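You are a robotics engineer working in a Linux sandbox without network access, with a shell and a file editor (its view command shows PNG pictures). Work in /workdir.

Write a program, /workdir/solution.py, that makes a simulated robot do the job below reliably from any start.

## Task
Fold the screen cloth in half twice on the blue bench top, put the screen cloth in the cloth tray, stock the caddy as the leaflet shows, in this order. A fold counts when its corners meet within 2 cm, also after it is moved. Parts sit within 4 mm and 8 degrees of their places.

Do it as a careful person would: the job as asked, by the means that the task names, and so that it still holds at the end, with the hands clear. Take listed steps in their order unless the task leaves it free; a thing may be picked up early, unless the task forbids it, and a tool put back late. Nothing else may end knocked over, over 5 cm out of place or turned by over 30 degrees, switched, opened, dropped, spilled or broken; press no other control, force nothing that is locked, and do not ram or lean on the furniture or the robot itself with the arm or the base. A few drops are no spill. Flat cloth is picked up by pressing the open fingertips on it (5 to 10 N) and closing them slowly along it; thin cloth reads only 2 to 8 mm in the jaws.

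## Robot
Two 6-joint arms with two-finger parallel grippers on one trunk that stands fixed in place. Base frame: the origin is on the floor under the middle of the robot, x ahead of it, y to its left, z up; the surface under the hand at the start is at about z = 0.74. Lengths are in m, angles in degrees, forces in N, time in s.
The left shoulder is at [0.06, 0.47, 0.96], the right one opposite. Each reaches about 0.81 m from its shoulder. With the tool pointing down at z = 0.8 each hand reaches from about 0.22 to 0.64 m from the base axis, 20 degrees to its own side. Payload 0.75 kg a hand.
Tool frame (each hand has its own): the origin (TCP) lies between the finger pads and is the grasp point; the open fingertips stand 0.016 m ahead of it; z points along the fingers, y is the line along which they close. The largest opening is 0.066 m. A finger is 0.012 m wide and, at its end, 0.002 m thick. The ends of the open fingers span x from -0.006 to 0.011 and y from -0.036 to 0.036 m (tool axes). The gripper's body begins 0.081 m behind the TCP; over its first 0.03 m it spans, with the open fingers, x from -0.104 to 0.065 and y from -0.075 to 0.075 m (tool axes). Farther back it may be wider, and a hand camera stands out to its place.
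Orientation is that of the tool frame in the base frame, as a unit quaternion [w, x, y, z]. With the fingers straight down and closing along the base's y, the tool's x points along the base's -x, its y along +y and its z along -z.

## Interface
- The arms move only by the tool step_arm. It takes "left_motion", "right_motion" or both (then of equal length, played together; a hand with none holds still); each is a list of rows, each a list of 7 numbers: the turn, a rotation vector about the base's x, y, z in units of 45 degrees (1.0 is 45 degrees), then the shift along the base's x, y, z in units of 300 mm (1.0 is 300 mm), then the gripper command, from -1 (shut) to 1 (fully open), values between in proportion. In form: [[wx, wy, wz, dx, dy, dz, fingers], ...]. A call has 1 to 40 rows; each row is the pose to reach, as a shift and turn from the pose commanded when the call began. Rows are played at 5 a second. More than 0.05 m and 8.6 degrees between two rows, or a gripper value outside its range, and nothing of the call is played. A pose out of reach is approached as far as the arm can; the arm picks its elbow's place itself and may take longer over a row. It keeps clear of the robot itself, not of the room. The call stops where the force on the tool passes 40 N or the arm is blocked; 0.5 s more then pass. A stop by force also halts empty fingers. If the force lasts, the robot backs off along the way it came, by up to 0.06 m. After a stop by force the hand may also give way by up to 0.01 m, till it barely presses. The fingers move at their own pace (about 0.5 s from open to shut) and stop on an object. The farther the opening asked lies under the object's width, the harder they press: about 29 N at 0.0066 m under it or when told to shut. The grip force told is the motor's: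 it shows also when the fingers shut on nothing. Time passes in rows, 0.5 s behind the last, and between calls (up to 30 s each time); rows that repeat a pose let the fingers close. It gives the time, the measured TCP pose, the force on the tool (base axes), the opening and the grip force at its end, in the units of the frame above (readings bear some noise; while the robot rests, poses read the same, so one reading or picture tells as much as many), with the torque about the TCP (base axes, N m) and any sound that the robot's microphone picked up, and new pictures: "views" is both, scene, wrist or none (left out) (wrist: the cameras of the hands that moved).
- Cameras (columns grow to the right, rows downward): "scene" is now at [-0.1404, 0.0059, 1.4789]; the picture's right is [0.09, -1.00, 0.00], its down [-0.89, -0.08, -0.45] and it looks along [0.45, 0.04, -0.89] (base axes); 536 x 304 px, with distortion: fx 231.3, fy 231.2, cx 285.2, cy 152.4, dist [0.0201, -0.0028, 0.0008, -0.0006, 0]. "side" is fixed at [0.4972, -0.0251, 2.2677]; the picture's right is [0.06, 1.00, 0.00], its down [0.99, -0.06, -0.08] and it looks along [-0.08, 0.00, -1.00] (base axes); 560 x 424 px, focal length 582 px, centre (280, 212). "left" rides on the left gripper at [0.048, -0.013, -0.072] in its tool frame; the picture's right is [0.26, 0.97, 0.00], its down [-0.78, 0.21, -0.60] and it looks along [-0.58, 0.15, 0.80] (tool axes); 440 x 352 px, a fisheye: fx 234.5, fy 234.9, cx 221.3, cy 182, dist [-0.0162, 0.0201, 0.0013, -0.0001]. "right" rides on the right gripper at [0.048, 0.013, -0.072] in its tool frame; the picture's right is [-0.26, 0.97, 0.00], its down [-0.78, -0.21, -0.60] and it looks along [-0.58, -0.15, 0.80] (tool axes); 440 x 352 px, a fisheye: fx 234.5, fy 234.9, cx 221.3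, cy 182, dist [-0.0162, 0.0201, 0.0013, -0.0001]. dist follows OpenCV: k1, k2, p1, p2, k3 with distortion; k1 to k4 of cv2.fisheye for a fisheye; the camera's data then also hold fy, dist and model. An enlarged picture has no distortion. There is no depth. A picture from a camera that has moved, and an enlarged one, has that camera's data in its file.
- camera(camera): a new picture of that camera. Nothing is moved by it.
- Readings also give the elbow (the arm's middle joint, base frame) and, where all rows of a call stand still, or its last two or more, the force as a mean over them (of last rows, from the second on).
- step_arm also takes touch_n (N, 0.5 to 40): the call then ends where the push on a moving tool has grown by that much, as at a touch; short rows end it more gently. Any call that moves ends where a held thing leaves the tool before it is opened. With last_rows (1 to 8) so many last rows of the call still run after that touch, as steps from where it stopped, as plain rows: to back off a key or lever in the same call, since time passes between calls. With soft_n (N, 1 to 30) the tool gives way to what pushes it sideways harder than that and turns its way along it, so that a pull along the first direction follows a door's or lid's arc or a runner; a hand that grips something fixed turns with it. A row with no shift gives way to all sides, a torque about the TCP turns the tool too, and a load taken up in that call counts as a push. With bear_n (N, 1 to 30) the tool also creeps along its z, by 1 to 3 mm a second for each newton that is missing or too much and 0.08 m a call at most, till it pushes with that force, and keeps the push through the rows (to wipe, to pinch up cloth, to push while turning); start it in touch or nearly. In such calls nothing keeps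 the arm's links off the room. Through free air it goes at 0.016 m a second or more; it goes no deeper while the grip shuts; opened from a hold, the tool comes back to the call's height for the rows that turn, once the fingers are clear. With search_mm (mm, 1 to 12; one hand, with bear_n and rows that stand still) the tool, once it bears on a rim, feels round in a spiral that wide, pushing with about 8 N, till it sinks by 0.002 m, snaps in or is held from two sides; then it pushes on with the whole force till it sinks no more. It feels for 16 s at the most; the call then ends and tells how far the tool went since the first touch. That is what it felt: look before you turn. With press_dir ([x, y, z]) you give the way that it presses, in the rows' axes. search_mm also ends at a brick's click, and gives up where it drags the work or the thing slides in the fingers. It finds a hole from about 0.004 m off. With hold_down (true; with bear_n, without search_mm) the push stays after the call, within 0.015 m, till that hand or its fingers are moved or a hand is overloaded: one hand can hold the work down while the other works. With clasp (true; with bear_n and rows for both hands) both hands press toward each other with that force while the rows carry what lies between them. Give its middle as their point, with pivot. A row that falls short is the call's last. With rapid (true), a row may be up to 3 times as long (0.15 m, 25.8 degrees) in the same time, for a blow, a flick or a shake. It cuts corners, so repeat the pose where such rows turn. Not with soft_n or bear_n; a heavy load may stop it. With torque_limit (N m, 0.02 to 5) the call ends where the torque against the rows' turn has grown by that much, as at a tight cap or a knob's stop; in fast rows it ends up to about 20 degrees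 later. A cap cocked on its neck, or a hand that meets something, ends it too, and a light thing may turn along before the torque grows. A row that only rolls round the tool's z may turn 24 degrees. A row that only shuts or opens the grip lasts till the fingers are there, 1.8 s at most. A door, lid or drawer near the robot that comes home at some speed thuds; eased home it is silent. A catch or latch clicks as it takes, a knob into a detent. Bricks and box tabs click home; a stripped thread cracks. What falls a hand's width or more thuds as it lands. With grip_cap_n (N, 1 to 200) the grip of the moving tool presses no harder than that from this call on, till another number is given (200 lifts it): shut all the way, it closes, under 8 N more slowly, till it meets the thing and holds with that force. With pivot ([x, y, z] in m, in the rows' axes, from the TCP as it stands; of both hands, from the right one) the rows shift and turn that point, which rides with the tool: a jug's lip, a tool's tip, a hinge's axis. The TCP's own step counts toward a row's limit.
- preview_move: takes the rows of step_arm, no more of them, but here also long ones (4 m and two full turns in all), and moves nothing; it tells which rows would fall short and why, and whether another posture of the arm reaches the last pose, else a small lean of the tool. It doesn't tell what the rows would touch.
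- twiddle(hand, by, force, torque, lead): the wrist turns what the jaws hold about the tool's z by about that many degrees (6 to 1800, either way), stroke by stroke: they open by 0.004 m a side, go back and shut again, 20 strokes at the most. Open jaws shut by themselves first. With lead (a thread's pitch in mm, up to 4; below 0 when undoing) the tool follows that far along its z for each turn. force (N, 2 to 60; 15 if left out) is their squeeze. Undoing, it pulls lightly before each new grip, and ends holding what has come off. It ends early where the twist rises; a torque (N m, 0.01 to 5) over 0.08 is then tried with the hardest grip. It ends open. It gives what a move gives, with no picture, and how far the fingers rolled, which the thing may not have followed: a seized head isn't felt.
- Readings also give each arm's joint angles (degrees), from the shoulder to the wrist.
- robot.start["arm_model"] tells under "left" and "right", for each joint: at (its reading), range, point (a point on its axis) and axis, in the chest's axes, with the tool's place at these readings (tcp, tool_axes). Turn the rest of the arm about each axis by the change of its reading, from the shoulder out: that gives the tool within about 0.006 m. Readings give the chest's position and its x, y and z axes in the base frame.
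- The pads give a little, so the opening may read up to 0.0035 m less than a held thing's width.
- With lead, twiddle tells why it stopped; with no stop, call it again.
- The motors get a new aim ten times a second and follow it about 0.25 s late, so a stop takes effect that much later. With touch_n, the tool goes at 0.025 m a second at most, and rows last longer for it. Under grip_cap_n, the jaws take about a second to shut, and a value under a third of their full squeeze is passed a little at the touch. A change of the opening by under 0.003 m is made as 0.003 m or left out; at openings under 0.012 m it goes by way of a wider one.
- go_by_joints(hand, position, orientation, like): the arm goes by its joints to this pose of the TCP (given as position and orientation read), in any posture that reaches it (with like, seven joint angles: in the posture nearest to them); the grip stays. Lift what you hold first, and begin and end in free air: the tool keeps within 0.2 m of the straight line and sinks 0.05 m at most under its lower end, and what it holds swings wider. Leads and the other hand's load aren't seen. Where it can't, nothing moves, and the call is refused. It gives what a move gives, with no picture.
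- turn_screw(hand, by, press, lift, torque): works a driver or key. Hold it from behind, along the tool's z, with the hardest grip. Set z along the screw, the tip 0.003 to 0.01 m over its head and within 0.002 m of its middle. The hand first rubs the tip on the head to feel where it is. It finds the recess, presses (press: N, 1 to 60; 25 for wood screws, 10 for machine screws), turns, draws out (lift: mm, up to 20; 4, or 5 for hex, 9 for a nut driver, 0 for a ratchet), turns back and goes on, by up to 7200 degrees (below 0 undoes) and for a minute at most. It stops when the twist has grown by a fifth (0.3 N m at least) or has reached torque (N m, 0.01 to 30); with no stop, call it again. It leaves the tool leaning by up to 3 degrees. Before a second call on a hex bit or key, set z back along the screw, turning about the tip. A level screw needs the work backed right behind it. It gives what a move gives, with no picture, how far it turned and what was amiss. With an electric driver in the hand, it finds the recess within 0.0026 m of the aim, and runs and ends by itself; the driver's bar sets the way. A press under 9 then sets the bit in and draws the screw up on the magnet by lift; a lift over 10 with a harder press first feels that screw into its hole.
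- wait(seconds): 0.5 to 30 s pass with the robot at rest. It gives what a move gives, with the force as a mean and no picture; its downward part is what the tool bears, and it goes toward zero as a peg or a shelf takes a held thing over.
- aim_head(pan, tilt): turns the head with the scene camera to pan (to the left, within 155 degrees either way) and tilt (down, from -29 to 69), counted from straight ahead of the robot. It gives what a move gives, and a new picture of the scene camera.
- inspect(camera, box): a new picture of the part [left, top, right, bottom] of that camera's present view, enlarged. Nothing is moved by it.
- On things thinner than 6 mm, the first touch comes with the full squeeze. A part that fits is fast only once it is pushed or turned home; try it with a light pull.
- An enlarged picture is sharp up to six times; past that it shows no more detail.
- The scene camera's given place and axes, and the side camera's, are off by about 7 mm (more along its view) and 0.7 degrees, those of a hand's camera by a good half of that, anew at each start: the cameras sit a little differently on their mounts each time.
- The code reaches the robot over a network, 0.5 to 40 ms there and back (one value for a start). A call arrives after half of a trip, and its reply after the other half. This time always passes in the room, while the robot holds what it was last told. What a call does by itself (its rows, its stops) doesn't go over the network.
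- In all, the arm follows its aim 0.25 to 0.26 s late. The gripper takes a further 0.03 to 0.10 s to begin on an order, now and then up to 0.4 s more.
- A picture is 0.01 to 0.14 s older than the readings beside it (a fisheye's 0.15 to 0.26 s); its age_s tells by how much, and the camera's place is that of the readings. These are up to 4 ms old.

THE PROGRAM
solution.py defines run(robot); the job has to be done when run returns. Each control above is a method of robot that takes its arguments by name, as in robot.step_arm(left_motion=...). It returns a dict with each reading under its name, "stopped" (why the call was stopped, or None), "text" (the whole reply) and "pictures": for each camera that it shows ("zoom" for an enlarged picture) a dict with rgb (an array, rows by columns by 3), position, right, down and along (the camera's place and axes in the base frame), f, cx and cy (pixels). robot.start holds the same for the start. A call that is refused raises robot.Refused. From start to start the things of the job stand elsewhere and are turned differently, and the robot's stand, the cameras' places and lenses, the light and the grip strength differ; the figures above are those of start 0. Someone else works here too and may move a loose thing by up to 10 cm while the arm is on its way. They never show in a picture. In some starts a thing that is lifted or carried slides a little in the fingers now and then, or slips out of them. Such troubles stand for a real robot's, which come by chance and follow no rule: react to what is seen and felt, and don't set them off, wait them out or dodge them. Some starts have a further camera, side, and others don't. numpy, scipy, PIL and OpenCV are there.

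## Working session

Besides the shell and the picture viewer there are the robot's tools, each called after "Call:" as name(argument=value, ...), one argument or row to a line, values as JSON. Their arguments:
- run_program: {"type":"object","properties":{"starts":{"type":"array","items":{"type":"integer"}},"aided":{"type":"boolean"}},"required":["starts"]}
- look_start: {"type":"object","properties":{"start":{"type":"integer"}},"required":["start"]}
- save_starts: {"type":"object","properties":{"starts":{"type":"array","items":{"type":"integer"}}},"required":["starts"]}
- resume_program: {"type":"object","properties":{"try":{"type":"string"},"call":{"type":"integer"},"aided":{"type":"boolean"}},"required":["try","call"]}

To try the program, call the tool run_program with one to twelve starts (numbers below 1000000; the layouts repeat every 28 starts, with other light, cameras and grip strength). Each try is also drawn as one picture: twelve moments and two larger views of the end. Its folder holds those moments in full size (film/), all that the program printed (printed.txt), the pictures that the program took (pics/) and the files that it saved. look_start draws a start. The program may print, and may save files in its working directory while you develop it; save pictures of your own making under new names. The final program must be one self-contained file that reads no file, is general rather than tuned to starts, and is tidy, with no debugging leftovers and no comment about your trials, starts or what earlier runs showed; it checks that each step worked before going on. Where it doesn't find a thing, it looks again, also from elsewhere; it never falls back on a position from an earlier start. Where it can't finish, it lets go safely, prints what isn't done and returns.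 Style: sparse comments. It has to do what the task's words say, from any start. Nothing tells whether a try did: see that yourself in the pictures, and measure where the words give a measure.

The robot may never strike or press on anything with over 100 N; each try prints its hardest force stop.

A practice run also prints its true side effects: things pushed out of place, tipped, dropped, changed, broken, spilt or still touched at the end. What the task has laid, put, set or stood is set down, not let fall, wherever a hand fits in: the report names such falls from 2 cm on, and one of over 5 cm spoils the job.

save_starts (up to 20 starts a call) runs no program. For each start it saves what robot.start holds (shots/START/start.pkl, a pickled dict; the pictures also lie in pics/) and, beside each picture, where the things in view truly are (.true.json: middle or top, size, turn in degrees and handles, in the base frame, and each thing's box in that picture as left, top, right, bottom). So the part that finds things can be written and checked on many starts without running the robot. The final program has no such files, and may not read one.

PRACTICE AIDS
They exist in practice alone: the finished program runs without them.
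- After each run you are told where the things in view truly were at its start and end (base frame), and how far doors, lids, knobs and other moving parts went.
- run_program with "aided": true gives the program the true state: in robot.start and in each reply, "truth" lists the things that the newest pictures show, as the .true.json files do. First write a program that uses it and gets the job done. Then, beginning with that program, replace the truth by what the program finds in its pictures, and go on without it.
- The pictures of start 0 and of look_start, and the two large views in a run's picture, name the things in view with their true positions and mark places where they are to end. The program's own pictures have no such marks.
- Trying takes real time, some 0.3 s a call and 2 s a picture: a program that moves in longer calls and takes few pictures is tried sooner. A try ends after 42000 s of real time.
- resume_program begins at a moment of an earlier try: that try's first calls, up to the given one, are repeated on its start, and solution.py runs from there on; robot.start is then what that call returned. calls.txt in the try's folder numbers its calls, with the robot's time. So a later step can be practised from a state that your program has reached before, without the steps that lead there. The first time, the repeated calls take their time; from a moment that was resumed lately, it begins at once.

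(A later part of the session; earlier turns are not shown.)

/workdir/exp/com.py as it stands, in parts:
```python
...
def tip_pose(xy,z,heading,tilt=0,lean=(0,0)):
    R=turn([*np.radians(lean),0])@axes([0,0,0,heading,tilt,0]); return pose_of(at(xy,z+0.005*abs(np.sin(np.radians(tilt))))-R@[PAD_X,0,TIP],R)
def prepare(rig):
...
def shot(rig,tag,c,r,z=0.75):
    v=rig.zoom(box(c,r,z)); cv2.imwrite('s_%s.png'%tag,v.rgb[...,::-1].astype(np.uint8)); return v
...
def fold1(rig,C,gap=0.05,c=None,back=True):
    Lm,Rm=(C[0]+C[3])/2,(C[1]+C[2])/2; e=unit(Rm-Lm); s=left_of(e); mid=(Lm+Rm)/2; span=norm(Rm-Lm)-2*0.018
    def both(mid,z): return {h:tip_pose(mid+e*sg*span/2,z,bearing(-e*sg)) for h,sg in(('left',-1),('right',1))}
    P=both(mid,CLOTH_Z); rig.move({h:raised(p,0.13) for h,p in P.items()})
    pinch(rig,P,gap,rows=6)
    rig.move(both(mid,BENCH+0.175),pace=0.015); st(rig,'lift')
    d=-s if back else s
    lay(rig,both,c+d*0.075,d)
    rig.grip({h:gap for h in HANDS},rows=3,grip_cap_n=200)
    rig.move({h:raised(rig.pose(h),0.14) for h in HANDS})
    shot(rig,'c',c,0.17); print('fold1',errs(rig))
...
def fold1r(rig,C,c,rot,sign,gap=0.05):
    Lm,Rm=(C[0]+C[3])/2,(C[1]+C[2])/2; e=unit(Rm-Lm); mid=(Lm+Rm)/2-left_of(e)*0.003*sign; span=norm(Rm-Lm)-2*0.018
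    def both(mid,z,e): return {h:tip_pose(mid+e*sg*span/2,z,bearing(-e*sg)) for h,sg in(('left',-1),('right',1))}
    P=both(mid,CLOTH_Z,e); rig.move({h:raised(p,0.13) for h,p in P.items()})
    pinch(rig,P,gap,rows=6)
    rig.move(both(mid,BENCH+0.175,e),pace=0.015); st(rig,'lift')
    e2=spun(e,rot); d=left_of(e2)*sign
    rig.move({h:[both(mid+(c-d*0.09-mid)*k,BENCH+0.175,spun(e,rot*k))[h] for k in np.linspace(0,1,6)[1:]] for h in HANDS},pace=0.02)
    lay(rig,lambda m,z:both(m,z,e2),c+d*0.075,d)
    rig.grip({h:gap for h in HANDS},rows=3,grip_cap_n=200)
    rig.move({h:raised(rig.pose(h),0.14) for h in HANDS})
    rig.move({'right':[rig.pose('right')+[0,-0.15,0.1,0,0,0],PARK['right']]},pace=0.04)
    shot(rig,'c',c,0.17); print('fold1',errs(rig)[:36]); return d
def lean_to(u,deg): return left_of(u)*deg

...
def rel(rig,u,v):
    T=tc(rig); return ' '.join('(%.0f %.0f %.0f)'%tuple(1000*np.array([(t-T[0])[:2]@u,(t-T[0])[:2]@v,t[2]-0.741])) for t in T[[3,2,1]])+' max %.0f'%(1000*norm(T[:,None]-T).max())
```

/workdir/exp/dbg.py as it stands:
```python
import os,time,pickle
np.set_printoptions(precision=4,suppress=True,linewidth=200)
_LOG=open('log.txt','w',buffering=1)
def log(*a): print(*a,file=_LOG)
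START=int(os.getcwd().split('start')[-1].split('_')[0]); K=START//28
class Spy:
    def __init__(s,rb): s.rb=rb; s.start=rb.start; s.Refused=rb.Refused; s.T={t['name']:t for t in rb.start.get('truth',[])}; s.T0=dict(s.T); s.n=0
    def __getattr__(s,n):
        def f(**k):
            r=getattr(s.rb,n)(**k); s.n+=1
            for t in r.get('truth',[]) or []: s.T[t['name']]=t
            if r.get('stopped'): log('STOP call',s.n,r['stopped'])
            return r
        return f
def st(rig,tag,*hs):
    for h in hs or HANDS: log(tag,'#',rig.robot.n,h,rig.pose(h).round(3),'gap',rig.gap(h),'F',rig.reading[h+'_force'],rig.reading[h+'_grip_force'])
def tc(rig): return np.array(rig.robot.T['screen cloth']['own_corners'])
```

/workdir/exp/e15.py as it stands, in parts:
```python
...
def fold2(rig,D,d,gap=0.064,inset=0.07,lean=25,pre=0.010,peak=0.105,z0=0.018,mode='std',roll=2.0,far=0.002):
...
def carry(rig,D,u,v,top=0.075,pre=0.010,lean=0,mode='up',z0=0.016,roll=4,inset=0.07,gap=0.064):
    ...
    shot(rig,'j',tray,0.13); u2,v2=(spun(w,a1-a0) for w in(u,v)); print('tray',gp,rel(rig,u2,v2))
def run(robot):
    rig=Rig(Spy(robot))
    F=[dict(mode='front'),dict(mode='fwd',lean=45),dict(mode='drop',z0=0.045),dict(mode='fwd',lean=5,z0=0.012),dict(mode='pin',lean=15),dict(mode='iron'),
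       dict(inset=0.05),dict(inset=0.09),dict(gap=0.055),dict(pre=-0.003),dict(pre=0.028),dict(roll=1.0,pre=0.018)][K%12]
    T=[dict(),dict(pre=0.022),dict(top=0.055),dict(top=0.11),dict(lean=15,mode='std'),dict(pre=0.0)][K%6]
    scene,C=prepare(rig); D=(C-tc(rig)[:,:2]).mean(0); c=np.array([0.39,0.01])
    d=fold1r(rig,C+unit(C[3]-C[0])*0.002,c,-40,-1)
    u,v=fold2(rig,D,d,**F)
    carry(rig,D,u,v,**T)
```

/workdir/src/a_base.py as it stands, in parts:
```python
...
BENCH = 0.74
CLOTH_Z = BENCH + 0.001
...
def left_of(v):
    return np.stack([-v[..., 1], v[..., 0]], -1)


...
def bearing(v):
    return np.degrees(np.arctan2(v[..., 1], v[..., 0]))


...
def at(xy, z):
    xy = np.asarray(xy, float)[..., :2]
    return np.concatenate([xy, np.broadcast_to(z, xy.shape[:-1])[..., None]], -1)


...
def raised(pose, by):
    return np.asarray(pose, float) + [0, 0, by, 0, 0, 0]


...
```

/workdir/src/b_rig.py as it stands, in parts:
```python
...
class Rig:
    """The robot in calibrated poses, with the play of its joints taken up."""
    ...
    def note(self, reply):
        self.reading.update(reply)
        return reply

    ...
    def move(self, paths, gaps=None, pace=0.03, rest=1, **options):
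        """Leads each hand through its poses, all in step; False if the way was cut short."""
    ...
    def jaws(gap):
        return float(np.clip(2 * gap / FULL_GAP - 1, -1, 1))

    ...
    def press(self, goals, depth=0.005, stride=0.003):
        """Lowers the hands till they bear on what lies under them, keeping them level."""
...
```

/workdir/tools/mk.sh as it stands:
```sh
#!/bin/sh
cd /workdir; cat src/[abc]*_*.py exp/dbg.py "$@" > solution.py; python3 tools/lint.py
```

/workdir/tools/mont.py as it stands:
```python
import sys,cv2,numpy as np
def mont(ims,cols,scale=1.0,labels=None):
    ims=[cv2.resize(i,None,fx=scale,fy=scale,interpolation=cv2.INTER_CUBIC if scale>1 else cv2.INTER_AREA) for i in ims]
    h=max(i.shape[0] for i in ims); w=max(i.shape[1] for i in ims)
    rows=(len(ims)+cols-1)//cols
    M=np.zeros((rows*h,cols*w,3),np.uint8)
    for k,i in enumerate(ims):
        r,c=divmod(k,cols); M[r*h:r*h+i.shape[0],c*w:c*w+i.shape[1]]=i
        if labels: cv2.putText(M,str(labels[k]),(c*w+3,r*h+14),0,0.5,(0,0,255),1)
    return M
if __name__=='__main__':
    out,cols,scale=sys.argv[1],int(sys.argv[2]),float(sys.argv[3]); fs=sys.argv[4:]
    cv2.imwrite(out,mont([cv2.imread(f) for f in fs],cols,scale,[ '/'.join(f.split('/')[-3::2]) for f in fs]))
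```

```bash
cd /workdir; S="22 50 78 106 134 162 190 218 246 274 302 330"; f=""; for s in $S; do for t in c g j; do f="$f runs/020_start$s/s_$t.png"; done; done; python3 tools/mont.py v/m.png 6 0.58 $f; for s in 22 50 302 78; do echo $s; head -12 runs/020_start$s/log.txt | grep -v '^left\|^right' | cut -c1-150; done
```

```text
22
corner err [-1.1441  0.48    0.6252 -1.1658  1.5794  0.0251 -0.4573  0.577 ]
bear # 16 left [  0.414   0.136   0.758 -89.156   0.413   0.283] gap 0.0501 F [-3.0, -1.0, 10.1] 0.0
bear # 16 right [ 0.419 -0.115  0.762 91.175  0.163 -0.15 ] gap 0.0501 F [-8.3, -8.0, 7.7] 0.8
shut # 17 left [  0.417   0.138   0.758 -88.832   0.415   0.606] gap 0.0025 F [-1.6, 0.4, 9.3] 18.3
shut # 17 right [ 0.418 -0.113  0.762 90.612 -0.078 -0.061] gap 0.0025 F [-1.0, -0.6, 9.7] 18.1
lift # 18 left [  0.411   0.136   0.92  -89.252  -1.081  -1.139] gap 0.0025 F [-1.2, 2.0, -7.0] 18.1
lift # 18 right [ 0.42  -0.116  0.92  91.342 -0.587  0.873] gap 0.0025 F [-1.7, -0.1, -6.7] 17.7
u0 [295.  -0.  14. 307.] [-79. -62. -78. -61.]
50
corner err [-0.2751  0.0026  0.7301 -2.2136  1.4146 -1.4851  0.9768 -0.5372]
bear # 17 left [  0.416   0.136   0.759 -89.44    0.274   0.106] gap 0.0496 F [-5.7, 7.6, 9.3] 0.1
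bear # 17 right [ 0.419 -0.116  0.761 90.484  0.097 -0.215] gap 0.0502 F [-5.6, -4.2, 9.9] 0.5
shut # 18 left [  0.416   0.135   0.758 -89.601   0.028   0.028] gap 0.0024 F [-3.3, 5.6, 8.5] 23.2
shut # 18 right [ 0.42  -0.116  0.76  90.97   0.096 -0.218] gap 0.0024 F [-4.5, -3.7, 8.3] 22.8
lift # 19 left [  0.414   0.138   0.917 -89.391  -0.967  -1.247] gap 0.0024 F [-0.7, 1.3, -7.4] 23.1
lift # 19 right [ 0.418 -0.116  0.92  90.53  -0.76   0.712] gap 0.0022 F [-0.5, -0.9, -6.6] 22.3
u0 [299.   5.  -0. 297.] [-83. -84. -56. -57.]
302
corner err [ 1.0842  1.2909  2.6215 -0.4895  2.3406  0.9266  0.7973  1.1061]
bear # 16 left [  0.416   0.138   0.758 -89.15    0.046  -0.004] gap 0.0502 F [-3.3, 3.2, 18.3] 0.1
bear # 16 right [ 0.421 -0.113  0.76  90.665  0.113 -0.264] gap 0.0494 F [1.5, 0.0, 14.0] 0.0
shut # 17 left [  0.417   0.135   0.758 -89.315   0.534   0.644] gap 0.0024 F [3.4, -4.3, 15.9] 25.7
shut # 17 right [ 0.418 -0.111  0.76  90.663  0.275 -0.1  ] gap 0.0024 F [-3.7, -1.8, 15.4] 26.4
lift # 18 left [  0.416   0.141   0.917 -89.117  -1.109  -1.119] gap 0.0022 F [-2.1, 0.6, -7.8] 26.2
lift # 18 right [ 0.423 -0.118  0.916 90.428 -1.056  0.832] gap 0.0022 F [-0.1, -0.4, -6.9] 25.4
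u0 [297.  -0.  14. 308.] [-78. -61. -79. -62.]
78
corner err [-3.948   4.3526 -0.3382  1.109   0.6276  4.8879 -2.3296  6.5128]
bear # 16 left [  0.413   0.142   0.76  -88.811   0.405   0.019] gap 0.0504 F [-4.6, 5.3, 19.7] 1.6
bear # 16 right [ 0.419 -0.111  0.76  91.204  0.385 -0.072] gap 0.0501 F [7.7, 5.8, 11.8] 0.6
STOP call 17 stopped in row 1 (left hand): the held thing left the tool; the commanded pose is now the measured one
shut # 21 left [  0.412   0.141   0.76  -88.974  -0.004   0.273] gap 0.0022 F [-4.6, 3.2, 5.1] 20.7
shut # 21 right [ 0.418 -0.111  0.76  91.447  0.141 -0.15 ] gap 0.0024 F [-2.0, -0.8, 6.2] 20.4
lift # 22 left [  0.417   0.141   0.927 -88.869  -0.363  -0.019] gap 0.0022 F [-1.0, 0.5, -7.6] 20.5
lift # 22 right [ 0.422 -0.111  0.922 91.077 -0.632  0.695] gap 0.0024 F [-1.9, 0.2, -6.2] 20.4
```

View /workdir/v/m.png

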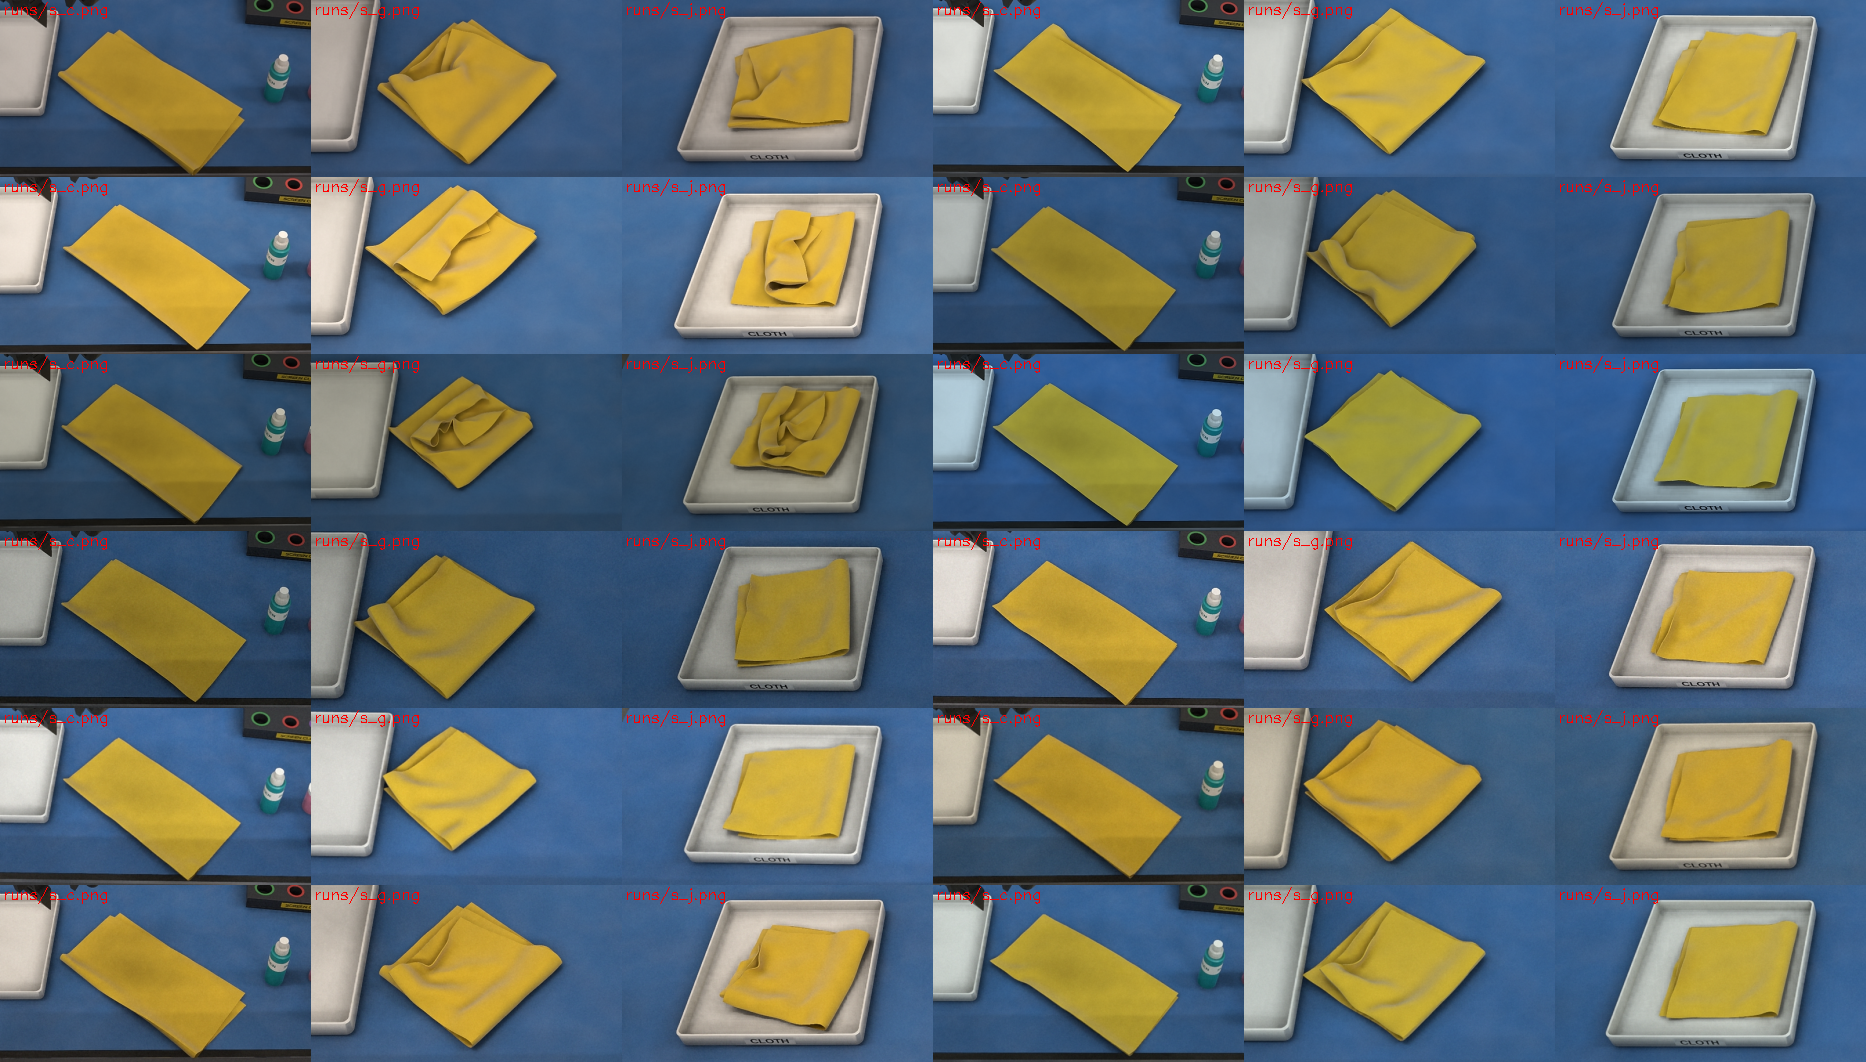

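```bash
cd /workdir
python3 - <<'EOF'
s=open('exp/e15.py').read()
i=s.index('def run(robot)')
open('exp/com2.py','w').write(s[:i])
c=open('exp/com.py').read().replace("mid=(Lm+Rm)/2-left_of(e)*0.003*sign","mid=(Lm+Rm)/2")
open('exp/com.py','w').write(c)
b=open('exp/dbg.py').read()
if 'def _press' not in b:
    b+='''
_move=Rig.move
def _press(self,paths,*a,**k):
    before={h:self.pose(h) for h in paths}; r=_move(self,paths,*a,**k)
    if k.get('pace')==0.012 and all(np.size(p)==6 and p[2]<0.785 for p in paths.values()):
        for h,p in paths.items(): log('  step',h,'aim %.1f got %.1f roll %.1f'%((p[2]-0.74)*1000,(self.pose(h)[2]-0.74)*1000,self.pose(h)[5]-p[5]),self.reading[h+'_force'])
    return r
Rig.move=_press
'''
open('exp/dbg.py','w').write(b)
EOF
cat > exp/e16.py <<'EOF'
def op(rig,D,u,v,kind,d=0.012,vp=0.03,z=0.008):
    h='left'; Q=tc(rig)[:,:2]+D; O=Q.mean(0); hd=bearing(-v); base=O+v*vp; S=(Q-O)@u; T0=tc(rig)
    pose=lambda s,z,ln=0:tip_pose(base+u*s,z,hd,10,lean_to(u,ln))
    def down(p,gap):
        rig.move({h:raised(p,0.06)},{h:gap},grip_cap_n=200); rig.move({h:raised(p,0.012)},pace=0.02); rig.press({h:p},0.002,0.002)
    def shift(dist,g0,g1,n=4):
        rig.note(rig.robot.step_arm(left_motion=[[0,0,0,*(at(u*dist*k,0)/0.3).tolist(),rig.jaws(g0+(g1-g0)*k)] for k in np.r_[np.linspace(0,1,n+1)[1:],1]])); rig.arms[h].order=g1
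    if kind in'AE':
        gap=0.055; front=S[2]-0.005 if kind=='A' else S.max()+0.004
        down(pose(front-gap/2,CLOTH_Z+0.004,1.5 if kind=='A' else 4),gap); p0=rig.pose(h); shift(d/2,gap,gap-d)
    if kind=='C':
        down(pose(S[1]-0.025,CLOTH_Z+0.004),0.004); p0=rig.pose(h); shift(d+0.01,0.004,0.004)
    if kind=='D':
        down(pose(-0.12,CLOTH_Z+0.005),0.02); p0=rig.pose(h)
    if kind=='B':
        rig.move({h:pose(-0.125,BENCH+0.06)},{h:0.004},grip_cap_n=200); rig.move({h:pose(-0.12,BENCH+z+0.004)},pace=0.012); p0=rig.pose(h); rig.move({h:[pose(-0.1,BENCH+z),pose(0.015,BENCH+z)]},pace=0.012)
    mv=(rig.pose(h)-p0)[:2]@u; e=(rig.pose(h)[2]-pose(0,BENCH)[2])*1000
    rig.move({h:raised(rig.pose(h),0.03)},pace=0.012); rig.move({h:rig.pose(h)+[0,0.1,0.12,0,0,0]}); op.n+=1
    shot(rig,'o%d'%op.n,O-u*0.07+v*0.07,0.11); print(kind,'mv %.0f z %.1f base %.0f'%(mv*1000,e,(tc(rig)-T0)[0,:2]@u*1000),rel(rig,u,v))
op.n=0
def run(robot):
    rig=Rig(Spy(robot))
    F=[dict(mode='fwd',lean=10,z0=0.013,far=-0.002),dict(mode='fwd',lean=10,z0=0.013,gap=0.056,pre=0.003,far=-0.012,inset=0.08)][K//6%2]
    ops=[[('A',.012),('A',.012)],[('B',0,.03,.010),('B',0,.03,.006)],[('C',.010),('C',.010)],[('D',),('A',.02)],[('A',.02,.07),('B',0,.07,.008)],[('E',.018),('E',.018,.07)]][K%6]
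    scene,C=prepare(rig); D=(C-tc(rig)[:,:2]).mean(0); c=np.array([0.39,0.01])
    d=fold1r(rig,C,c,-40,-1)
    u,v=fold2(rig,D,d,**F)
    for o in ops: op(rig,D,u,v,*o)
    carry(rig,D,u,v,top=[0.09,0.13][K%2],pre=0.006)
EOF
tools/mk.sh exp/com.py exp/com2.py exp/e16.py
```

```text
(no output)
```

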